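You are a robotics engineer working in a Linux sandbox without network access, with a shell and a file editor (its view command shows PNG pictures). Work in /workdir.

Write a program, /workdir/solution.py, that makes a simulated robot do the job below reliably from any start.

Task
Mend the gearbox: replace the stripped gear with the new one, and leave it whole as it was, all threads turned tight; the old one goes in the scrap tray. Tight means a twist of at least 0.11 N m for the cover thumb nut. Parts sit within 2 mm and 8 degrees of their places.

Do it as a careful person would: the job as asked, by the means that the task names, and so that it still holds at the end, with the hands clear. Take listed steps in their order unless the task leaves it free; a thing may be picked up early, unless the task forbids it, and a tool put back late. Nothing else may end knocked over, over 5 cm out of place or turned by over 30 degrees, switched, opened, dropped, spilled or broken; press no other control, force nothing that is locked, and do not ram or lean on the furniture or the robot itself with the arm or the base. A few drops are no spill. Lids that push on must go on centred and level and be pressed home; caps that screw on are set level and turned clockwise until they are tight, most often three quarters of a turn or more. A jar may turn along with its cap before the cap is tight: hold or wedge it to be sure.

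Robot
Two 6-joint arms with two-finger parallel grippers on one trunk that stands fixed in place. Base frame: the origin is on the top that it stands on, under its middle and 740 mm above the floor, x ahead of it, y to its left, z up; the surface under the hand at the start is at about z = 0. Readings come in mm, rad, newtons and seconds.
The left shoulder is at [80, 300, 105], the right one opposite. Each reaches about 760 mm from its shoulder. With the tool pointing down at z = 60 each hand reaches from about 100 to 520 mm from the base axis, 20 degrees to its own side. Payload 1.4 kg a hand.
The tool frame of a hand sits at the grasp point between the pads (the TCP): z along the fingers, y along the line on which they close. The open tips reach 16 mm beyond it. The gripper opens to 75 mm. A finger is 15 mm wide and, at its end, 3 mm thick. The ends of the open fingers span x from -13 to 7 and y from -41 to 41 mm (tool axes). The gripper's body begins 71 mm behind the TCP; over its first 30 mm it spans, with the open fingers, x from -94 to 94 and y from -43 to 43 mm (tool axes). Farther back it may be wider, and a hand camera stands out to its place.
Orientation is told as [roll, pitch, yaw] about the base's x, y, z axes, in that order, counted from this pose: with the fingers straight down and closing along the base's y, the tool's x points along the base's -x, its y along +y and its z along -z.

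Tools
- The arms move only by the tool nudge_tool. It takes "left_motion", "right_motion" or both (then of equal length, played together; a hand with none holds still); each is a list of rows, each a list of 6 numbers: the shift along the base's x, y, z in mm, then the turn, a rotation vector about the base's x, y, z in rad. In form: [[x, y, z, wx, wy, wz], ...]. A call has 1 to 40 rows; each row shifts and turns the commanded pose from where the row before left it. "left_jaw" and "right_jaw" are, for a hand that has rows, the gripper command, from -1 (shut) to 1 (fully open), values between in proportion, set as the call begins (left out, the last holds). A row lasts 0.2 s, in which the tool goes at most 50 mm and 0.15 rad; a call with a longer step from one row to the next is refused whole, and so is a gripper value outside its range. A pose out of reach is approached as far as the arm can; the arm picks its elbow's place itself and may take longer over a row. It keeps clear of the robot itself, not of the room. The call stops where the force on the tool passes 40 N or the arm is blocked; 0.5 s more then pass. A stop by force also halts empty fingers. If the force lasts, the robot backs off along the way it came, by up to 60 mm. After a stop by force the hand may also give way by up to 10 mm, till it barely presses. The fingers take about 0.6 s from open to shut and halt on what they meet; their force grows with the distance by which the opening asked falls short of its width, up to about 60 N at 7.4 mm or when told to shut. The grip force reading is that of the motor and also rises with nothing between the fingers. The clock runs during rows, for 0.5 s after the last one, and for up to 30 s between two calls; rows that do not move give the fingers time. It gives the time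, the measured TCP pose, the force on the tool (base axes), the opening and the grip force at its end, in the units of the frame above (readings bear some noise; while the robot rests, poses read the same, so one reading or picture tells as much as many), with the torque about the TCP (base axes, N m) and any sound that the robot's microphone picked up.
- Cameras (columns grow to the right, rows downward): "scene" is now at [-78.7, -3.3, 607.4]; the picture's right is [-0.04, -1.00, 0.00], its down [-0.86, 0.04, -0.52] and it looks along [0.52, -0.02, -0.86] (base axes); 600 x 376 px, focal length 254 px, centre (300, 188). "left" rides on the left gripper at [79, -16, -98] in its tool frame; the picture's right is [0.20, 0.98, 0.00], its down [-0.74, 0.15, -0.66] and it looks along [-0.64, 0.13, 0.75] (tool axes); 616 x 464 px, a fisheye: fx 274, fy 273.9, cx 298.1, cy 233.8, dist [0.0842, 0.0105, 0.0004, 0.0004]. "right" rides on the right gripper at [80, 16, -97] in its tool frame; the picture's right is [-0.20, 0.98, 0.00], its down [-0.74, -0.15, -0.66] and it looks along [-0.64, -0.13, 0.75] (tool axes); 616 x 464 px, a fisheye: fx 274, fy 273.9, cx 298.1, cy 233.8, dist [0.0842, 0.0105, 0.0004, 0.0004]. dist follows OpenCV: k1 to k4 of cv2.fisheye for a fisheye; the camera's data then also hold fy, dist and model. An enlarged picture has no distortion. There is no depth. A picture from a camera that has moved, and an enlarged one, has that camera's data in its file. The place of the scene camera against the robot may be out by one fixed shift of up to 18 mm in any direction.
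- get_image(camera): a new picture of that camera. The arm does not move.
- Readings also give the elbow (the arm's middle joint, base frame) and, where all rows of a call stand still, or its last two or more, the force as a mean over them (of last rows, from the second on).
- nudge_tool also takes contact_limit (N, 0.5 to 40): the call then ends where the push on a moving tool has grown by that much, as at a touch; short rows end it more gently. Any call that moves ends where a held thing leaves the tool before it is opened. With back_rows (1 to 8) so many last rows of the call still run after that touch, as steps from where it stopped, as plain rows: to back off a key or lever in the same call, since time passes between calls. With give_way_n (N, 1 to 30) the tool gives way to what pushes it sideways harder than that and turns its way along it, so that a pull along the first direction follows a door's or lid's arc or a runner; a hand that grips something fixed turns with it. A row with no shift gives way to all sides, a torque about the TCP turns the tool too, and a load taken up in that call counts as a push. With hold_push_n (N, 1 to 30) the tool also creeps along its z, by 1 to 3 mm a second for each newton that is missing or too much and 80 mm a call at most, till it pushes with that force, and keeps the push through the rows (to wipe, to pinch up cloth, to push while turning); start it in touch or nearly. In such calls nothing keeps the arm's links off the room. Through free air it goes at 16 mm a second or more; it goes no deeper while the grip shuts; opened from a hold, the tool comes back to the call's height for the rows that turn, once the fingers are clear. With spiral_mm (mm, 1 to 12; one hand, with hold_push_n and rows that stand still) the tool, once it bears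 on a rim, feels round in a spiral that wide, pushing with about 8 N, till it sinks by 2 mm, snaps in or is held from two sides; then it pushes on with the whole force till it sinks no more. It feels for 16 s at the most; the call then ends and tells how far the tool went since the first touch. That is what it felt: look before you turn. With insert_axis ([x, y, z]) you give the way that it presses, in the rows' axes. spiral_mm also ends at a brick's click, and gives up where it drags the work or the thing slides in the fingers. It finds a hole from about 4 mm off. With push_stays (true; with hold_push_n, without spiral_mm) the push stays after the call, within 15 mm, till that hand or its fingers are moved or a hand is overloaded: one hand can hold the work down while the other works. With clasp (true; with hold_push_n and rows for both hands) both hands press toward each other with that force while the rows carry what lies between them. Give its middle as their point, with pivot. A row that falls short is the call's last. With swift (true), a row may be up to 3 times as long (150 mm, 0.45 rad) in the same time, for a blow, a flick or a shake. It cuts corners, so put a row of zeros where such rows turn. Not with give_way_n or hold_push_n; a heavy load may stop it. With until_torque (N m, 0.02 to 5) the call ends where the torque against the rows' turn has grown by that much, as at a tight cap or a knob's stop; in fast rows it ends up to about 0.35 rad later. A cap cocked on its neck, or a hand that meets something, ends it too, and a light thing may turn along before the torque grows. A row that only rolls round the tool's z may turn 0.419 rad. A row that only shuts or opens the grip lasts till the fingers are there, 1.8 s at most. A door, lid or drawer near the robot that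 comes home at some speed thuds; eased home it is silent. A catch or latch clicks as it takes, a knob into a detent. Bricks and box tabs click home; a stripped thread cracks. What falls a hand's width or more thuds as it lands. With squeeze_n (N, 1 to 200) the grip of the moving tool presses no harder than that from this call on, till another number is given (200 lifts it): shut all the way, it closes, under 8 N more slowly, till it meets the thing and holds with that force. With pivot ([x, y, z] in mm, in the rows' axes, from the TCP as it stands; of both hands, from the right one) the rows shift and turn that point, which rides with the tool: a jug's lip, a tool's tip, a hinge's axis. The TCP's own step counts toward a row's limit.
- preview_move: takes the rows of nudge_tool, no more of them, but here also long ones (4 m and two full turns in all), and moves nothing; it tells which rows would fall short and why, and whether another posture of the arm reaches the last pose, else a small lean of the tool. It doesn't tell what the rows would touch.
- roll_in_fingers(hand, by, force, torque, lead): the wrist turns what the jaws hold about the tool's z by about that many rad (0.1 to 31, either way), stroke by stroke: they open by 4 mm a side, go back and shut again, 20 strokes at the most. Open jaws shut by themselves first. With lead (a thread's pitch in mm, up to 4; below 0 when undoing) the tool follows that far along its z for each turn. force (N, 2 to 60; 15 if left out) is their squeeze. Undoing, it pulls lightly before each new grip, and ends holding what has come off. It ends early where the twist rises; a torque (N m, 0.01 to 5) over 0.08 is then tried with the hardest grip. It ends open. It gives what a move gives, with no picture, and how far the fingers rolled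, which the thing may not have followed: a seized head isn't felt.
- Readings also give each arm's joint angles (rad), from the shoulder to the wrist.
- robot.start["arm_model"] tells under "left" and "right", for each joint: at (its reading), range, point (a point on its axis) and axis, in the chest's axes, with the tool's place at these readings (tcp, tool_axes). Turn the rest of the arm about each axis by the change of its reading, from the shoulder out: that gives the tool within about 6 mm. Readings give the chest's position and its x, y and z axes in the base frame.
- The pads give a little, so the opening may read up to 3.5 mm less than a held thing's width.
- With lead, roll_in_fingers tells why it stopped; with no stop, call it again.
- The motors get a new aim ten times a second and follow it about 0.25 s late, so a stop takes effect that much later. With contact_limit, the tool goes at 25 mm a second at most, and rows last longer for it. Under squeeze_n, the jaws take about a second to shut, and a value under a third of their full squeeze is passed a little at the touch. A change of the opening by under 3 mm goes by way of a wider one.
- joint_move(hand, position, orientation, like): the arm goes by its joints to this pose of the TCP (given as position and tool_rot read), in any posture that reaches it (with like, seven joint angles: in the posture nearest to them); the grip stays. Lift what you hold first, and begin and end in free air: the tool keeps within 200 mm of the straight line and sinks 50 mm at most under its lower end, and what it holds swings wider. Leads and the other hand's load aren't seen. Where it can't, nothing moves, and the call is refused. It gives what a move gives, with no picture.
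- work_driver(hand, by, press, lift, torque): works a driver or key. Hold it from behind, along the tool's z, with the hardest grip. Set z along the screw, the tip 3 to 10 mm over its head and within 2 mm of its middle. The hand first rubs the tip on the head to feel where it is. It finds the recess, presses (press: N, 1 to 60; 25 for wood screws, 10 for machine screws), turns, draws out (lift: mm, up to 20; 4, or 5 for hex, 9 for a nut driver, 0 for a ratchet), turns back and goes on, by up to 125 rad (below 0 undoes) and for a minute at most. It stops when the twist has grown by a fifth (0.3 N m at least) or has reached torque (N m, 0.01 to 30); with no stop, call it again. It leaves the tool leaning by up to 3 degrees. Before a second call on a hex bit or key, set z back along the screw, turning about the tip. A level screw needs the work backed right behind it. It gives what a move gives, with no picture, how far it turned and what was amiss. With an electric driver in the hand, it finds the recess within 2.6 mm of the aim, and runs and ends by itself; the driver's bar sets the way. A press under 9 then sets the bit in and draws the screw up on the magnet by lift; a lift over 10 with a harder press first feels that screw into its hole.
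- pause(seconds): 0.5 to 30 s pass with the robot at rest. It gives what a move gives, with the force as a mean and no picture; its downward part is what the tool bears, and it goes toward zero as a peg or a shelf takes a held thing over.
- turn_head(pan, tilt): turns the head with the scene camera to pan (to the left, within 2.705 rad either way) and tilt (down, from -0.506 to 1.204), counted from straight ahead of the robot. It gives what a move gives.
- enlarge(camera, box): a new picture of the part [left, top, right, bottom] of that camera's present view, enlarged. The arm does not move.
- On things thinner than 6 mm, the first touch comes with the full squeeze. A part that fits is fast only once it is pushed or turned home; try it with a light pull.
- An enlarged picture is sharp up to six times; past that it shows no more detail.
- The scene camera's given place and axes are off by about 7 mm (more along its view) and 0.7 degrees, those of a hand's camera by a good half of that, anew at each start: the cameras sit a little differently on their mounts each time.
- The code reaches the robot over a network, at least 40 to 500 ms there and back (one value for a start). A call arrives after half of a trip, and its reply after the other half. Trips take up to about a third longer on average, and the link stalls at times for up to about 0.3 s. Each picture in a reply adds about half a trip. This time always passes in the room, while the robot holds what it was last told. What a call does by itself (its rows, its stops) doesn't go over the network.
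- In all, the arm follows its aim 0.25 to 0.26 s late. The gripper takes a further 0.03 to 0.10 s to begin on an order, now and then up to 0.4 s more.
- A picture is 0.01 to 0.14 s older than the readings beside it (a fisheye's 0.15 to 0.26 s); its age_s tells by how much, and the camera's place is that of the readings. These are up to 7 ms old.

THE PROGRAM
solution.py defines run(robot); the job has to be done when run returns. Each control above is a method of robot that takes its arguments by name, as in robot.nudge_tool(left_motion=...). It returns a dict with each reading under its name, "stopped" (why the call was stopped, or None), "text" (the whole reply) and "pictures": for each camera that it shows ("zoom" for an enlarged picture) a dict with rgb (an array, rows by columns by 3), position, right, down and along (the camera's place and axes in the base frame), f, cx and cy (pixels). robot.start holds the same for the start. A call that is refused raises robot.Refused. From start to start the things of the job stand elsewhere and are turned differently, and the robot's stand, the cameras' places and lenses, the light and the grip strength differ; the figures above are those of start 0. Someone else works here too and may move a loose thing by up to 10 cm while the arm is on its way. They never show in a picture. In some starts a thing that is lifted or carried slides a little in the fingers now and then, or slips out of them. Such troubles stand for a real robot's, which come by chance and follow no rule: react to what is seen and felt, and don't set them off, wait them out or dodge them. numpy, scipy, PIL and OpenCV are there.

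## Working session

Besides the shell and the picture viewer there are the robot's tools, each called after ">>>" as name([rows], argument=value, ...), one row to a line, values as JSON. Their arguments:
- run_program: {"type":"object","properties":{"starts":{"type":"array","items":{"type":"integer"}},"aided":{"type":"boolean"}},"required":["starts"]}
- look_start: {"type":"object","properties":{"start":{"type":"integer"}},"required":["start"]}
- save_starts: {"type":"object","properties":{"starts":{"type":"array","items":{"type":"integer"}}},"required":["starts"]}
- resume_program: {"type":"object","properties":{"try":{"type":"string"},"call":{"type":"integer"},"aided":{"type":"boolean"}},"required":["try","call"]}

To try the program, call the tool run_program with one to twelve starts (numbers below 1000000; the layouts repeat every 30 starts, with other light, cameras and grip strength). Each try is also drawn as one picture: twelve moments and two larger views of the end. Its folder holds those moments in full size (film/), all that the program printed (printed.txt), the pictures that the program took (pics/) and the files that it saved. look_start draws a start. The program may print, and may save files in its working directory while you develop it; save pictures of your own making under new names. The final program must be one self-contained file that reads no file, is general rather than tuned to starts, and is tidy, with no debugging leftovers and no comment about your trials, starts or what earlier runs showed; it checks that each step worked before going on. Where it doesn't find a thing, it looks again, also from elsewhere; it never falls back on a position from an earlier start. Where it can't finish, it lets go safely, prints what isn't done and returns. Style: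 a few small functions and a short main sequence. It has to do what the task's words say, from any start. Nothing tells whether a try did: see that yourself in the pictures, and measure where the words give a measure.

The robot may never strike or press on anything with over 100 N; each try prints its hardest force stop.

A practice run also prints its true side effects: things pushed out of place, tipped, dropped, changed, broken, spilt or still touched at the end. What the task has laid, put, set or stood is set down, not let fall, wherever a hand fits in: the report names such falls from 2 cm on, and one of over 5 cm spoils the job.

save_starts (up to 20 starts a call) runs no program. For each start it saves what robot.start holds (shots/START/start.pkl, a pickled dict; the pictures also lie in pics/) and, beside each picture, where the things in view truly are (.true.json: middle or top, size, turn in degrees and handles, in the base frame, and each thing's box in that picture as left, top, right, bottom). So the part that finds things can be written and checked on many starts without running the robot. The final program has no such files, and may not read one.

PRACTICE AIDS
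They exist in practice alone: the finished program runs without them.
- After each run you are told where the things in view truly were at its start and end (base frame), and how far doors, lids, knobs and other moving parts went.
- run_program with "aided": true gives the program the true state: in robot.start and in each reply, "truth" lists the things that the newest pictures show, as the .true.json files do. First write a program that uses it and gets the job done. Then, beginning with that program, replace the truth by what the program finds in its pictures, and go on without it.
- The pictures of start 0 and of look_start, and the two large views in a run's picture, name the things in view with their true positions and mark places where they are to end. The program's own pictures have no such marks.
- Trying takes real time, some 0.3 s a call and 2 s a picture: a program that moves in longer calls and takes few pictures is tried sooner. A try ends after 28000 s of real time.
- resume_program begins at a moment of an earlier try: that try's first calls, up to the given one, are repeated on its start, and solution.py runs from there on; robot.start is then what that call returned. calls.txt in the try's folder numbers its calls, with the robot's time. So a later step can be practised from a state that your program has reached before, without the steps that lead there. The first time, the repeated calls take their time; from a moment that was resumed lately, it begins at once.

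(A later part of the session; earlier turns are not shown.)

>>> run_program(starts=[0,2,3,5,6,8,9,10,11,12], aided=true)

```text
start 0: the program ran to its end; ended at 1384 s after 566 calls; force stops 48, the hardest at 75 N; side effects: none; picture: runs/030_start0/film.png
truly, at the start (base frame, mm): new gear middle [318.0, 23.0, 7.0], turned -5.0 degrees; steel output gear middle [337.0, -128.0, 73.0], turned -90.0 degrees; gear cover middle [337.0, -108.0, 64.0], turned -90.0 degrees; cover thumb nut middle [337.0, -66.0, 87.0], turned -90.0 degrees; cover thumb nut middle [337.0, -150.0, 87.0], turned -90.0 degrees; scrap tray top [404.0, -248.0, 4.0], turned -12.0 degrees; yellow signal plug middle [415.0, 289.0, 5.0], turned -90.0 degrees; white signal plug middle [415.0, 335.0, 5.0], turned -90.0 degrees; yellow signal plug middle [415.0, 245.0, 5.0], turned -90.0 degrees; scrap tray middle [404.0, -248.0, 11.0], turned -12.0 degrees; white signal plug middle [415.0, 379.0, 5.0], turned -90.0 degrees; yellow signal lead middle [314.0, 267.0, 2.0]; white signal lead middle [314.0, 357.0, 2.0]; red signal plug middle [415.0, 425.0, 5.0], turned -90.0 degrees; servo leaflet middle [610.0, -220.0, 133.0], turned -91.0 degrees; spare gear block middle [397.0, 52.0, 12.0], turned -90.0 degrees
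truly, at the end (base frame, mm): new gear middle [318.0, 23.0, 7.0], turned -5.0 degrees; steel output gear middle [337.0, -128.0, 73.0], turned -90.0 degrees; gear cover middle [337.0, -108.0, 64.0], turned -90.0 degrees; cover thumb nut middle [336.0, -93.0, 88.0], turned -107.0 degrees; cover thumb nut middle [263.0, -127.0, 7.0], turned 156.0 degrees; scrap tray top [404.0, -248.0, 4.0], turned -12.0 degrees; scrap tray middle [404.0, -248.0, 11.0], turned -12.0 degrees; white signal lead middle [314.0, 357.0, 2.0]; yellow signal lead middle [314.0, 267.0, 2.0]; white signal plug middle [415.0, 335.0, 5.0], turned -90.0 degrees; white signal plug middle [415.0, 379.0, 5.0], turned -90.0 degrees; yellow signal plug middle [415.0, 289.0, 5.0], turned -90.0 degrees; red signal plug middle [415.0, 425.0, 5.0], turned -90.0 degrees; servo leaflet middle [610.0, -220.0, 133.0], turned -91.0 degrees; yellow signal plug middle [415.0, 245.0, 5.0], turned -90.0 degrees; spare gear block middle [397.0, 52.0, 12.0], turned -90.0 degrees
Stopped: the thumb nut was not found. Not done: remove the thumb nut, remove the cover, remove the output gear, discard the stripped gear, fit the new gear, fit the output gear, fit the cover, fasten the thumb nut, fasten the thumb nut

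start 2: the program ran to its end; ended at 1410 s after 695 calls; force stops 0; side effects: none; picture: runs/030_start2/film.png
truly, at the start (base frame, mm): new gear middle [349.0, 6.0, 7.0], turned -33.0 degrees; steel output gear middle [337.0, -128.0, 73.0], turned -90.0 degrees; gear cover middle [337.0, -108.0, 64.0], turned -90.0 degrees; cover thumb nut middle [337.0, -66.0, 87.0], turned -90.0 degrees; cover thumb nut middle [337.0, -150.0, 87.0], turned -90.0 degrees; scrap tray top [206.0, -148.0, 4.0], turned -101.0 degrees; yellow signal plug middle [415.0, 289.0, 5.0], turned -90.0 degrees; white signal plug middle [415.0, 335.0, 5.0], turned -90.0 degrees; yellow signal plug middle [415.0, 245.0, 5.0], turned -90.0 degrees; white signal plug middle [415.0, 379.0, 5.0], turned -90.0 degrees; yellow signal lead middle [314.0, 267.0, 2.0]; white signal lead middle [314.0, 357.0, 2.0]; red signal plug middle [415.0, 425.0, 5.0], turned -90.0 degrees; servo leaflet middle [573.0, -195.0, 133.0], turned -97.0 degrees; spare gear block middle [397.0, 52.0, 12.0], turned -90.0 degrees; scrap tray middle [206.0, -148.0, 11.0], turned -101.0 degrees
truly, at the end (base frame, mm): new gear middle [337.0, -109.0, 62.0], turned -93.0 degrees; steel output gear middle [337.0, -128.0, 73.0], turned -77.0 degrees; gear cover middle [337.0, -108.0, 64.0], turned -90.0 degrees; cover thumb nut middle [337.0, -66.0, 87.0], turned -122.0 degrees; cover thumb nut middle [337.0, -150.0, 87.0], turned 105.0 degrees; stripped gear middle [204.0, -145.0, 11.0], turned -89.0 degrees; scrap tray top [206.0, -148.0, 4.0], turned -101.0 degrees; white signal lead middle [314.0, 357.0, 2.0]; yellow signal lead middle [314.0, 267.0, 2.0]; servo leaflet middle [573.0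, -195.0, 133.0], turned -97.0 degrees; white signal plug middle [415.0, 335.0, 5.0], turned -90.0 degrees; white signal plug middle [415.0, 379.0, 5.0], turned -90.0 degrees; yellow signal plug middle [415.0, 289.0, 5.0], turned -90.0 degrees; red signal plug middle [415.0, 425.0, 5.0], turned -90.0 degrees; yellow signal plug middle [415.0, 245.0, 5.0], turned -90.0 degrees; scrap tray middle [206.0, -148.0, 11.0], turned -101.0 degrees
The gearbox is mended.

start 3: the program ran to its end; ended at 654 s after 290 calls; force stops 0; side effects: none; picture: runs/030_start3/film.png
truly, at the start (base frame, mm): new gear middle [289.0, -66.0, 7.0], turned 175.0 degrees; steel output gear middle [337.0, -178.0, 73.0], turned -90.0 degrees; gear cover middle [337.0, -158.0, 64.0], turned -90.0 degrees; cover thumb nut middle [337.0, -116.0, 87.0], turned -90.0 degrees; cover thumb nut middle [337.0, -200.0, 87.0], turned -90.0 degrees; scrap tray top [457.0, -172.0, 4.0], turned -163.0 degrees; white signal plug middle [415.0, 285.0, 5.0], turned -90.0 degrees; white signal plug middle [415.0, 329.0, 5.0], turned -90.0 degrees; yellow signal plug middle [415.0, 239.0, 5.0], turned -90.0 degrees; red signal plug middle [415.0, 375.0, 5.0], turned -90.0 degrees; white signal lead middle [314.0, 307.0, 2.0]; yellow signal plug middle [415.0, 195.0, 5.0], turned -90.0 degrees; yellow signal lead middle [314.0, 217.0, 2.0]; scrap tray middle [457.0, -172.0, 11.0], turned -163.0 degrees; servo leaflet middle [636.0, -209.0, 133.0], turned -90.0 degrees; wiring chart middle [646.0, 442.0, 133.0], turned -90.0 degrees
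truly, at the end (base frame, mm): black first gear middle [337.0, -141.0, 57.0], turned -90.0 degrees; new gear middle [337.0, -159.0, 62.0], turned -167.0 degrees; steel output gear middle [310.0, -279.0, 14.0], turned -89.0 degrees; gear cover middle [231.0, -245.0, 17.0], turned -90.0 degrees; cover thumb nut middle [265.0, -128.0, 7.0], turned -96.0 degrees; cover thumb nut middle [264.0, -173.0, 7.0], turned -38.0 degrees; stripped gear middle [458.0, -169.0, 11.0], turned -89.0 degrees; scrap tray top [457.0, -172.0, 4.0], turned -163.0 degrees; white signal lead middle [314.0, 307.0, 2.0]; scrap tray middle [457.0, -172.0, 11.0], turned -163.0 degrees; white signal plug middle [415.0, 329.0, 5.0], turned -90.0 degrees; red signal plug middle [415.0, 375.0, 5.0], turned -90.0 degrees; yellow signal lead middle [314.0, 217.0, 2.0]; white signal plug middle [415.0, 285.0, 5.0], turned -90.0 degrees; yellow signal plug middle [415.0, 239.0, 5.0], turned -90.0 degrees; servo leaflet middle [636.0, -209.0, 133.0], turned -90.0 degrees
Stopped: the fingers missed the output gear. Not done: fit the output gear, fit the cover, fasten the thumb nut, fasten the thumb nut

start 5: the program ran to its end; ended at 536 s after 291 calls; force stops 21, the hardest at 56 N; side effects: none; picture: runs/030_start5/film.png
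truly, at the start (base frame, mm): new gear middle [325.0, -235.0, 7.0], turned 1.0 degrees; steel output gear middle [337.0, -128.0, 73.0], turned -90.0 degrees; gear cover middle [337.0, -108.0, 64.0], turned -90.0 degrees; cover thumb nut middle [337.0, -66.0, 87.0], turned -90.0 degrees; cover thumb nut middle [337.0, -150.0, 87.0], turned -90.0 degrees; scrap tray top [448.0, -135.0, 4.0], turned 20.0 degrees; yellow signal plug middle [415.0, 289.0, 5.0], turned -90.0 degrees; white signal plug middle [415.0, 335.0, 5.0], turned -90.0 degrees; yellow signal plug middle [415.0, 245.0, 5.0], turned -90.0 degrees; white signal plug middle [415.0, 379.0, 5.0], turned -90.0 degrees; yellow signal lead middle [314.0, 267.0, 2.0]; white signal lead middle [314.0, 357.0, 2.0]; red signal plug middle [415.0, 425.0, 5.0], turned -90.0 degrees; scrap tray middle [448.0, -135.0, 11.0], turned 20.0 degrees; spare gear block middle [397.0, 52.0, 12.0], turned -90.0 degrees; servo leaflet middle [641.0, -123.0, 133.0], turned -89.0 degrees
truly, at the end (base frame, mm): new gear middle [325.0, -235.0, 7.0], turned 1.0 degrees; steel output gear middle [337.0, -128.0, 73.0], turned -90.0 degrees; gear cover middle [337.0, -108.0, 64.0], turned -90.0 degrees; cover thumb nut middle [337.0, -66.0, 87.0], turned -90.0 degrees; cover thumb nut middle [359.0, -343.0, 7.0], turned -174.0 degrees; scrap tray top [448.0, -135.0, 4.0], turned 20.0 degrees; white signal lead middle [314.0, 357.0, 2.0]; yellow signal lead middle [314.0, 267.0, 2.0]; white signal plug middle [415.0, 335.0, 5.0], turned -90.0 degrees; white signal plug middle [415.0, 379.0, 5.0], turned -90.0 degrees; yellow signal plug middle [415.0, 289.0, 5.0], turned -90.0 degrees; red signal plug middle [415.0, 425.0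, 5.0], turned -90.0 degrees; yellow signal plug middle [415.0, 245.0, 5.0], turned -90.0 degrees; scrap tray middle [448.0, -135.0, 11.0], turned 20.0 degrees; spare gear block middle [397.0, 52.0, 12.0], turned -90.0 degrees; wiring chart middle [646.0, 492.0, 133.0], turned -90.0 degrees
Stopped: the arm did not get where it was sent. Not done: remove the thumb nut, remove the thumb nut, remove the cover, remove the output gear, discard the stripped gear, fit the new gear, fit the output gear, fit the cover, fasten the thumb nut, fasten the thumb nut

start 6: the program ran to its end; ended at 926 s after 424 calls; force stops 7, the hardest at 45 N; side effects: none; picture: runs/030_start6/film.png
truly, at the start (base frame, mm): new gear middle [433.0, 112.0, 7.0], turned -20.0 degrees; steel output gear middle [337.0, -128.0, 73.0], turned -90.0 degrees; gear cover middle [337.0, -108.0, 64.0], turned -90.0 degrees; cover thumb nut middle [337.0, -66.0, 87.0], turned -90.0 degrees; cover thumb nut middle [337.0, -150.0, 87.0], turned -90.0 degrees; scrap tray top [452.0, -164.0, 4.0], turned 15.0 degrees; yellow signal plug middle [415.0, 289.0, 5.0], turned -90.0 degrees; white signal plug middle [415.0, 335.0, 5.0], turned -90.0 degrees; yellow signal plug middle [415.0, 245.0, 5.0], turned -90.0 degrees; white signal plug middle [415.0, 379.0, 5.0], turned -90.0 degrees; yellow signal lead middle [314.0, 267.0, 2.0]; white signal lead middle [314.0, 357.0, 2.0]; red signal plug middle [415.0, 425.0, 5.0], turned -90.0 degrees; scrap tray middle [452.0, -164.0, 11.0], turned 15.0 degrees; spare gear block middle [397.0, 52.0, 12.0], turned -90.0 degrees; wiring chart middle [646.0, 492.0, 133.0], turned -90.0 degrees
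truly, at the end (base frame, mm): new gear middle [337.0, -109.0, 62.0], turned -6.0 degrees; steel output gear middle [337.0, -128.0, 73.0], turned -83.0 degrees; gear cover middle [337.0, -108.0, 64.0], turned -90.0 degrees; stripped gear middle [453.0, -160.0, 11.0], turned -90.0 degrees; scrap tray top [452.0, -164.0, 4.0], turned 15.0 degrees; white signal lead middle [314.0, 357.0, 2.0]; yellow signal lead middle [314.0, 267.0, 2.0]; scrap tray middle [452.0, -164.0, 11.0], turned 15.0 degrees; white signal plug middle [415.0, 335.0, 5.0], turned -90.0 degrees; white signal plug middle [415.0, 379.0, 5.0], turned -90.0 degrees; yellow signal plug middle [415.0, 289.0, 5.0], turned -90.0 degrees; red signal plug middle [415.0, 425.0, 5.0], turned -90.0 degrees; yellow signal plug middle [415.0, 245.0, 5.0], turned -90.0 degrees; servo leaflet middle [633.0, -54.0, 133.0], turned -87.0 degrees; spare gear block middle [397.0, 52.0, 12.0], turned -90.0 degrees; wiring chart middle [646.0, 492.0, 133.0], turned -90.0 degrees
Stopped: the arm did not get where it was sent. Not done: fasten the thumb nut, fasten the thumb nut

start 8: the program ran to its end; ended at 1330 s after 594 calls; force stops 63, the hardest at 56 N; side effects: none; picture: runs/030_start8/film.png
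truly, at the start (base frame, mm): new gear middle [407.0, -91.0, 7.0], turned -95.0 degrees; steel output gear middle [337.0, -128.0, 73.0], turned -90.0 degrees; gear cover middle [337.0, -108.0, 64.0], turned -90.0 degrees; cover thumb nut middle [337.0, -66.0, 87.0], turned -90.0 degrees; cover thumb nut middle [337.0, -150.0, 87.0], turned -90.0 degrees; scrap tray top [318.0, -356.0, 4.0], turned -100.0 degrees; yellow signal plug middle [415.0, 289.0, 5.0], turned -90.0 degrees; white signal plug middle [415.0, 335.0, 5.0], turned -90.0 degrees; yellow signal plug middle [415.0, 245.0, 5.0], turned -90.0 degrees; white signal plug middle [415.0, 379.0, 5.0], turned -90.0 degrees; yellow signal lead middle [314.0, 267.0, 2.0]; scrap tray middle [318.0, -356.0, 11.0], turned -100.0 degrees; white signal lead middle [314.0, 357.0, 2.0]; red signal plug middle [415.0, 425.0, 5.0], turned -90.0 degrees; spare gear block middle [397.0, 52.0, 12.0], turned -90.0 degrees; wiring chart middle [646.0, 492.0, 133.0], turned -90.0 degrees
truly, at the end (base frame, mm): new gear middle [407.0, -91.0, 7.0], turned -95.0 degrees; steel output gear middle [337.0, -128.0, 73.0], turned -90.0 degrees; gear cover middle [337.0, -108.0, 64.0], turned -90.0 degrees; cover thumb nut middle [340.0, -93.0, 88.0], turned -117.0 degrees; cover thumb nut middle [391.0, -307.0, 7.0], turned -13.0 degrees; scrap tray top [318.0, -356.0, 4.0], turned -100.0 degrees; white signal lead middle [314.0, 357.0, 2.0]; scrap tray middle [318.0, -356.0, 11.0], turned -100.0 degrees; yellow signal lead middle [314.0, 267.0, 2.0]; white signal plug middle [415.0, 335.0, 5.0], turned -90.0 degrees; white signal plug middle [415.0, 379.0, 5.0], turned -90.0 degrees; yellow signal plug middle [415.0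, 289.0, 5.0], turned -90.0 degrees; red signal plug middle [415.0, 425.0, 5.0], turned -90.0 degrees; yellow signal plug middle [415.0, 245.0, 5.0], turned -90.0 degrees; servo leaflet middle [637.0, -60.0, 133.0], turned -93.0 degrees; spare gear block middle [397.0, 52.0, 12.0], turned -90.0 degrees
Stopped: the thumb nut was not found. Not done: remove the thumb nut, remove the cover, remove the output gear, discard the stripped gear, fit the new gear, fit the output gear, fit the cover, fasten the thumb nut, fasten the thumb nut

start 9: the program ran to its end; ended at 1491 s after 848 calls; force stops 0; side effects: none; picture: runs/030_start9/film.png
truly, at the start (base frame, mm): new gear middle [162.0, -86.0, 7.0], turned -60.0 degrees; gear cover middle [237.0, -208.0, 64.0], turned -90.0 degrees; cover thumb nut middle [237.0, -166.0, 87.0], turned -90.0 degrees; cover thumb nut middle [237.0, -250.0, 87.0], turned -90.0 degrees; scrap tray top [230.0, -376.0, 4.0], turned -71.0 degrees; servo leaflet middle [512.0, -271.0, 133.0], turned -97.0 degrees; white signal plug middle [315.0, 279.0, 5.0], turned -90.0 degrees; red signal plug middle [315.0, 325.0, 5.0], turned -90.0 degrees; white signal plug middle [315.0, 235.0, 5.0], turned -90.0 degrees; yellow signal plug middle [315.0, 189.0, 5.0], turned -90.0 degrees; wiring chart middle [546.0, 392.0, 133.0], turned -90.0 degrees; yellow signal plug middle [315.0, 145.0, 5.0], turned -90.0 degrees; scrap tray middle [230.0, -376.0, 11.0], turned -71.0 degrees; white signal lead middle [214.0, 257.0, 2.0]; yellow signal lead middle [214.0, 167.0, 2.0]; spare gear block middle [297.0, -48.0, 12.0], turned -90.0 degrees
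truly, at the end (base frame, mm): steel output gear middle [237.0, -228.0, 73.0], turned -86.0 degrees; gear cover middle [237.0, -208.0, 64.0], turned -90.0 degrees; cover thumb nut middle [237.0, -166.0, 87.0], turned -82.0 degrees; cover thumb nut middle [237.0, -250.0, 87.0], turned -99.0 degrees; stripped gear middle [232.0, -372.0, 11.0], turned -92.0 degrees; scrap tray top [230.0, -376.0, 4.0], turned -71.0 degrees; servo leaflet middle [512.0, -271.0, 133.0], turned -97.0 degrees; red signal plug middle [315.0, 325.0, 5.0], turned -90.0 degrees; white signal plug middle [315.0, 279.0, 5.0], turned -90.0 degrees; white signal lead middle [214.0, 257.0, 2.0]; white signal plug middle [315.0, 235.0, 5.0], turned -90.0 degrees; yellow signal plug middle [315.0, 189.0, 5.0], turned -90.0 degrees; scrap tray middle [230.0, -376.0, 11.0], turned -71.0 degrees; yellow signal lead middle [214.0, 167.0, 2.0]; yellow signal plug middle [315.0, 145.0, 5.0], turned -90.0 degrees; wiring chart middle [546.0, 392.0, 133.0], turned -90.0 degrees
The gearbox is mended.

start 10: the program ran to its end; ended at 562 s after 236 calls; force stops 7, the hardest at 59 N; side effects: none; picture: runs/030_start10/film.png
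truly, at the start (base frame, mm): new gear middle [341.0, 54.0, 7.0], turned -107.0 degrees; steel output gear middle [337.0, -128.0, 73.0], turned -90.0 degrees; gear cover middle [337.0, -108.0, 64.0], turned -90.0 degrees; cover thumb nut middle [337.0, -66.0, 87.0], turned -90.0 degrees; cover thumb nut middle [337.0, -150.0, 87.0], turned -90.0 degrees; scrap tray top [370.0, -242.0, 4.0], turned -65.0 degrees; yellow signal plug middle [415.0, 289.0, 5.0], turned -90.0 degrees; white signal plug middle [415.0, 335.0, 5.0], turned -90.0 degrees; yellow signal plug middle [415.0, 245.0, 5.0], turned -90.0 degrees; scrap tray middle [370.0, -242.0, 11.0], turned -65.0 degrees; white signal plug middle [415.0, 379.0, 5.0], turned -90.0 degrees; yellow signal lead middle [314.0, 267.0, 2.0]; white signal lead middle [314.0, 357.0, 2.0]; red signal plug middle [415.0, 425.0, 5.0], turned -90.0 degrees; spare gear block middle [397.0, 52.0, 12.0], turned -90.0 degrees; wiring chart middle [646.0, 492.0, 133.0], turned -90.0 degrees
truly, at the end (base frame, mm): new gear middle [341.0, 54.0, 7.0], turned -107.0 degrees; steel output gear middle [337.0, -128.0, 73.0], turned -86.0 degrees; gear cover middle [337.0, -108.0, 64.0], turned -90.0 degrees; cover thumb nut middle [344.0, -93.0, 88.0], turned 67.0 degrees; cover thumb nut middle [263.0, -125.0, 7.0], turned -93.0 degrees; scrap tray top [370.0, -242.0, 4.0], turned -65.0 degrees; white signal lead middle [314.0, 357.0, 2.0]; yellow signal lead middle [314.0, 267.0, 2.0]; scrap tray middle [370.0, -242.0, 11.0], turned -65.0 degrees; white signal plug middle [415.0, 335.0, 5.0], turned -90.0 degrees; white signal plug middle [415.0, 379.0, 5.0], turned -90.0 degrees; yellow signal plug middle [415.0, 289.0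, 5.0], turned -90.0 degrees; red signal plug middle [415.0, 425.0, 5.0], turned -90.0 degrees; yellow signal plug middle [415.0, 245.0, 5.0], turned -90.0 degrees; spare gear block middle [397.0, 52.0, 12.0], turned -90.0 degrees; wiring chart middle [646.0, 492.0, 133.0], turned -90.0 degrees
Stopped: the arm did not get where it was sent. Not done: remove the thumb nut, remove the cover, remove the output gear, discard the stripped gear, fit the new gear, fit the output gear, fit the cover, fasten the thumb nut, fasten the thumb nut

start 11: the program ran to its end; ended at 1300 s after 660 calls; force stops 0; side effects: none; picture: runs/030_start11/film.png
truly, at the start (base frame, mm): new gear middle [301.0, -70.0, 7.0], turned -50.0 degrees; steel output gear middle [337.0, -178.0, 73.0], turned -90.0 degrees; gear cover middle [337.0, -158.0, 64.0], turned -90.0 degrees; cover thumb nut middle [337.0, -116.0, 87.0], turned -90.0 degrees; cover thumb nut middle [337.0, -200.0, 87.0], turned -90.0 degrees; scrap tray top [356.0, -319.0, 4.0], turned -112.0 degrees; white signal plug middle [415.0, 285.0, 5.0], turned -90.0 degrees; white signal plug middle [415.0, 329.0, 5.0], turned -90.0 degrees; scrap tray middle [356.0, -319.0, 11.0], turned -112.0 degrees; yellow signal plug middle [415.0, 239.0, 5.0], turned -90.0 degrees; red signal plug middle [415.0, 375.0, 5.0], turned -90.0 degrees; white signal lead middle [314.0, 307.0, 2.0]; yellow signal plug middle [415.0, 195.0, 5.0], turned -90.0 degrees; yellow signal lead middle [314.0, 217.0, 2.0]; wiring chart middle [646.0, 442.0, 133.0], turned -90.0 degrees; spare gear block middle [397.0, 2.0, 12.0], turned -90.0 degrees
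truly, at the end (base frame, mm): steel output gear middle [337.0, -178.0, 73.0], turned -88.0 degrees; gear cover middle [337.0, -158.0, 64.0], turned -90.0 degrees; cover thumb nut middle [337.0, -116.0, 87.0], turned -77.0 degrees; cover thumb nut middle [337.0, -200.0, 87.0], turned -91.0 degrees; stripped gear middle [354.0, -320.0, 11.0], turned -89.0 degrees; scrap tray top [356.0, -319.0, 4.0], turned -112.0 degrees; scrap tray middle [356.0, -319.0, 11.0], turned -112.0 degrees; white signal lead middle [314.0, 307.0, 2.0]; red signal plug middle [415.0, 375.0, 5.0], turned -90.0 degrees; white signal plug middle [415.0, 329.0, 5.0], turned -90.0 degrees; yellow signal lead middle [314.0, 217.0, 2.0]; white signal plug middle [415.0, 285.0, 5.0], turned -90.0 degrees; yellow signal plug middle [415.0, 239.0, 5.0], turned -90.0 degrees; yellow signal plug middle [415.0, 195.0, 5.0], turned -90.0 degrees; spare gear block middle [397.0, 2.0, 12.0], turned -90.0 degrees; servo leaflet middle [633.0, -33.0, 133.0], turned -94.0 degrees
The gearbox is mended.

start 12: the program ran to its end; ended at 1282 s after 656 calls; force stops 0; side effects: none; picture: runs/030_start12/film.png
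truly, at the start (base frame, mm): new gear middle [421.0, -33.0, 7.0], turned -109.0 degrees; steel output gear middle [337.0, -128.0, 73.0], turned -90.0 degrees; gear cover middle [337.0, -108.0, 64.0], turned -90.0 degrees; cover thumb nut middle [337.0, -66.0, 87.0], turned -90.0 degrees; cover thumb nut middle [337.0, -150.0, 87.0], turned -90.0 degrees; scrap tray top [352.0, -259.0, 4.0], turned -113.0 degrees; yellow signal plug middle [415.0, 289.0, 5.0], turned -90.0 degrees; white signal plug middle [415.0, 335.0, 5.0], turned -90.0 degrees; yellow signal plug middle [415.0, 245.0, 5.0], turned -90.0 degrees; scrap tray middle [352.0, -259.0, 11.0], turned -113.0 degrees; white signal plug middle [415.0, 379.0, 5.0], turned -90.0 degrees; yellow signal lead middle [314.0, 267.0, 2.0]; white signal lead middle [314.0, 357.0, 2.0]; red signal plug middle [415.0, 425.0, 5.0], turned -90.0 degrees; servo leaflet middle [615.0, -188.0, 133.0], turned -83.0 degrees; spare gear block middle [397.0, 52.0, 12.0], turned -90.0 degrees
truly, at the end (base frame, mm): new gear middle [337.0, -109.0, 62.0], turned -169.0 degrees; steel output gear middle [337.0, -128.0, 73.0], turned -85.0 degrees; gear cover middle [337.0, -108.0, 64.0], turned -90.0 degrees; cover thumb nut middle [337.0, -66.0, 87.0], turned -25.0 degrees; cover thumb nut middle [337.0, -150.0, 87.0], turned 120.0 degrees; stripped gear middle [351.0, -260.0, 11.0], turned -90.0 degrees; scrap tray top [352.0, -259.0, 4.0], turned -113.0 degrees; scrap tray middle [352.0, -259.0, 11.0], turned -113.0 degrees; white signal lead middle [314.0, 357.0, 2.0]; yellow signal lead middle [314.0, 267.0, 2.0]; white signal plug middle [415.0, 335.0, 5.0], turned -90.0 degrees; white signal plug middle [415.0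, 379.0, 5.0], turned -90.0 degrees; yellow signal plug middle [415.0, 289.0, 5.0], turned -90.0 degrees; red signal plug middle [415.0, 425.0, 5.0], turned -90.0 degrees; servo leaflet middle [615.0, -188.0, 133.0], turned -83.0 degrees; yellow signal plug middle [415.0, 245.0, 5.0], turned -90.0 degrees
The gearbox is mended.
```

```bash
cd /workdir; for s in 0 5 10; do echo == $s; grep -n -m3 -B6 -A3 '!!' runs/030_start$s/notes.txt | cut -c1-230 | head -24; done; echo == 6; grep -m1 -B12 -A3 '!!' runs/030_start6/notes.txt | cut -c1-230
```

```text
== 0
96-[181] TROUBLE remove the fingers missed the thumb nut TRUE [-1 15 88]t90 [-74 -19   7]t0
97-[185] look 0.89 [-0.13  1.3   0.25 -0.68 -0.01 -0.13]
98-[186] SITS? thumb nut TRUE [-1 15 88]t90 [-74 -19   7]t0
99-[186] sits [0. 0. 0.] inf
100-[189] identify thumb nut [-33.2  121.24  13.48] 90.0 3.04 [3.04 3.07 3.08] TRUE [-1 15 88]t90 [-74 -19   7]t0
101-[190] identify thumb nut [-100.04  359.05    9.9 ] 90.0 0.45 [0.46 0.5  0.52] TRUE [-1 15 88]t90 [-74 -19   7]t0
102:[195]    !! stopped in row 26 (right hand): the force on the tool passed its limit at 40 N (the readings are from after the stop); the commanded pose is now the measured one {'stops so far': '1, the hardest at 40 N', 'stopped 
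103:[196]    !! stopped in row 2 (right hand): the force on the tool passed its limit at 48 N (the readings are from after the stop); the commanded pose is now the measured one {'stops so far': '2, the hardest at 48 N', 'stopped i
104:[197]    !! stopped in row 3 (right hand): the force on the tool passed its limit at 46 N (the readings are from after the stop); the commanded pose is now the measured one {'stops so far': '3, the hardest at 48 N', 'stopped i
105-[199]    !! None {'stops so far': '3, the hardest at 48 N'}
106-[200]    !! None {'stops so far': '3, the hardest at 48 N'}
107-[202] identify thumb nut [-34.75 116.07  13.  ] 89.0 2.7 [2.7  2.7  2.71] TRUE [-1 15 88]t90 [-74 -19   7]t0
== 5
38-[72] pull 0.87
39-[74] look 0.9 [-0.06  0.17  0.25  0.01 -0.01 -0.06]
40-[76] turned t 191.4 p [ -0.32 -39.38 104.52] rpy [  0.1  -1.1 125.8] F [4.6 2.9 3.6] T [ 0.03  0.13 -0.03] gap 15.0
41-[77] pull 1.68
42-[79] turned t 202.3 p [  0.71 -42.22 105.22] rpy [  0.4  -0.3 125.7] F [4.9 2.5 2.3] T [ 0.01  0.1  -0.04] gap 14.5
43-[80] pull 1.92
44:[81]    !! None {'heard': 'thud'}
45-[84] turned t 215.2 p [ -0.26 -42.17 104.04] rpy [  0.3  -0.1 126.1] F [4.3 1.  2.4] T [ 0.01  0.12 -0.05] gap 0.1
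46-[84] TROUBLE remove the fingers missed the thumb nut TRUE [ 0 42 87]t0 [  22 -235    7]t90
47-[88] look 0.77 [-0.72  0.5  -0.57 -0.03 -0.27  0.  ]
48-[89] SITS? thumb nut TRUE [ 0 42 87]t0 [  22 -235    7]t90
49-[89] sits [0. 0. 0.] inf
50-[92] identify thumb nut [-91.66 354.37  12.44] 88.0 1.74 [1.83 1.86 1.89] TRUE [ 0 42 87]t0 [  22 -235    7]t90
51:[93]    !! stopped in row 18 (right hand): the force on the tool passed its limit at 41 N (the readings are from after the stop); the commanded pose is now the measured one {'stops so far': '1, the hardest at 41 N', 'stopped in
52:[94]    !! stopped in row 2 (right hand): the force on the tool passed its limit at 46 N (the readings are from after the stop); the commanded pose is now the measured one {'stops so far': '2, the hardest at 46 N', 'stopped in 
53-[95]    !! stopped in row 3 (right hand): the force on the tool passed its limit at 46 N (the readings are from after the stop); the commanded pose is now the measured one {'stops so far': '3, the hardest at 46 N', 'stopped in 
54-[97] identify thumb nut [  17.04 -225.     -0.74] 93.0 0.51 [0.51 0.52 0.52] TRUE [ 0 42 87]t0 [  22 -235    7]t90
55-[98] identify thumb nut [ -21.68 -142.55   12.6 ] 89.0 3.08 [3.09 3.13 3.17] TRUE [ 0 42 87]t0 [  22 -235    7]t90
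== 10
66-[121] pull 1.81
67-[125] turned t 372.8 p [ -2.07  44.91 106.33] rpy [  0.6  -0.7 140.2] F [7.7 6.4 3.9] T [ 0.02  0.1  -0.07] gap 14.8
68-[126] pull 0.01
69-[128] look 0.73 [-0.06 -0.07  0.06  0.01  0.04  0.15]
70-[131] turned t 389.6 p [  1.19  40.63 102.88] rpy [  1.   -0.  139.9] F [4.8 3.4 1.7] T [-0.01  0.06 -0.05] gap 14.3
71-[132] pull -0.0
72:[134]    !! stopped in row 9 (right hand): the held thing left the tool; the commanded pose is now the measured one {'stopped in row 9 (right hand)': 'the held thing left the tool; the commanded pose is now the measured one'}
73-[134] turned t 400.6 p [  1.99  42.1  105.3 ] rpy [  0.6   0.1 -42. ] F [6.2 3.5 1.2] T [0.01 0.06 0.06] gap 0.0
74-[134] TROUBLE remove the fingers missed the thumb nut TRUE [ 7 15 88]t90 [-74 -17   7]t0
75-[138] look 0.86 [ 0.82 -0.44  0.51 -0.66 -0.42 -0.55]
76-[139] SITS? thumb nut TRUE [ 7 15 88]t90 [-74 -17   7]t0
77-[139] sits [0. 0. 0.] inf
78-[142] identify thumb nut [ -8.35 149.73  12.92] 90.0 2.94 [2.95 2.96 2.97] TRUE [ 7 15 88]t90 [-74 -17   7]t0
79-[143] identify thumb nut [-88.67 347.07  13.67] 88.0 1.21 [1.23 1.28 1.29] TRUE [ 7 15 88]t90 [-74 -17   7]t0
80:[144]    !! stopped in row 17 (right hand): the force on the tool passed its limit at 40 N (the readings are from after the stop); the commanded pose is now the measured one {'stops so far': '1, the hardest at 40 N', 'stopped i
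81:[145]    !! stopped in row 2 (right hand): the force on the tool passed its limit at 47 N (the readings are from after the stop); the commanded pose is now the measured one {'stops so far': '2, the hardest at 47 N', 'stopped in
82-[146]    !! stopped in row 3 (right hand): the force on the tool passed its limit at 48 N (the readings are from after the stop); the commanded pose is now the measured one {'stops so far': '3, the hardest at 48 N', 'stopped in
83-[148]    !! None {'stops so far': '3, the hardest at 48 N'}
84-[149]    !! None {'stops so far': '3, the hardest at 48 N'}
== 6
[62] pull 1.19
[64] look 0.98 [ 0.19 -0.26  0.28 -0.01 -0.1   0.02]
[65] turned t 193.7 p [  0.72 -40.57 105.38] rpy [  0.4  -0.1 128. ] F [-0.1 -0.3 -0.7] T [ 0.04  0.03 -0.07] gap 15.0
[66] pull 0.68
[68] turned t 205.3 p [  1.54 -41.58 104.25] rpy [  0.1   0.1 128.3] F [5.  1.8 2.3] T [-0.02  0.09 -0.06] gap 0.0
[68] TROUBLE remove the fingers missed the thumb nut TRUE [ 0 42 87]t0 [-251  141    7]t90
[72] look 0.84 [-1.37  0.49  0.26 -0.17 -0.45 -0.18]
[73] SITS? thumb nut TRUE [ 0 42 87]t0 [-251  141    7]t90
[73] sits [0. 0. 0.] inf
[76] identify thumb nut [-262.15  142.3     0.43] 93.0 0.99 [1.02 1.06 1.09] TRUE [ 0 42 87]t0 [-251  141    7]t90
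[77] identify thumb nut [-88.32 371.58  10.85] 90.0 1.24 [1.3  1.33 1.36] TRUE [ 0 42 87]t0 [-251  141    7]t90
[78] identify thumb nut [ 84.17 208.35  13.25] 89.0 2.69 [2.75 2.76 2.77] TRUE [ 0 42 87]t0 [-251  141    7]t90
[79]    !! stopped in row 17 (right hand): the force on the tool passed its limit at 40 N (the readings are from after the stop); the commanded pose is now the measured one {'stops so far': '1, the hardest at 40 N', 'stopped in ro
[80]    !! stopped in row 2 (right hand): the force on the tool passed its limit at 43 N (the readings are from after the stop); the commanded pose is now the measured one {'stops so far': '2, the hardest at 43 N', 'stopped in row
[81]    !! stopped in row 2 (right hand): the force on the tool passed its limit at 43 N (the readings are from after the stop); the commanded pose is now the measured one {'stops so far': '3, the hardest at 43 N', 'stopped in row
[83]    !! None {'stops so far': '3, the hardest at 43 N'}
```

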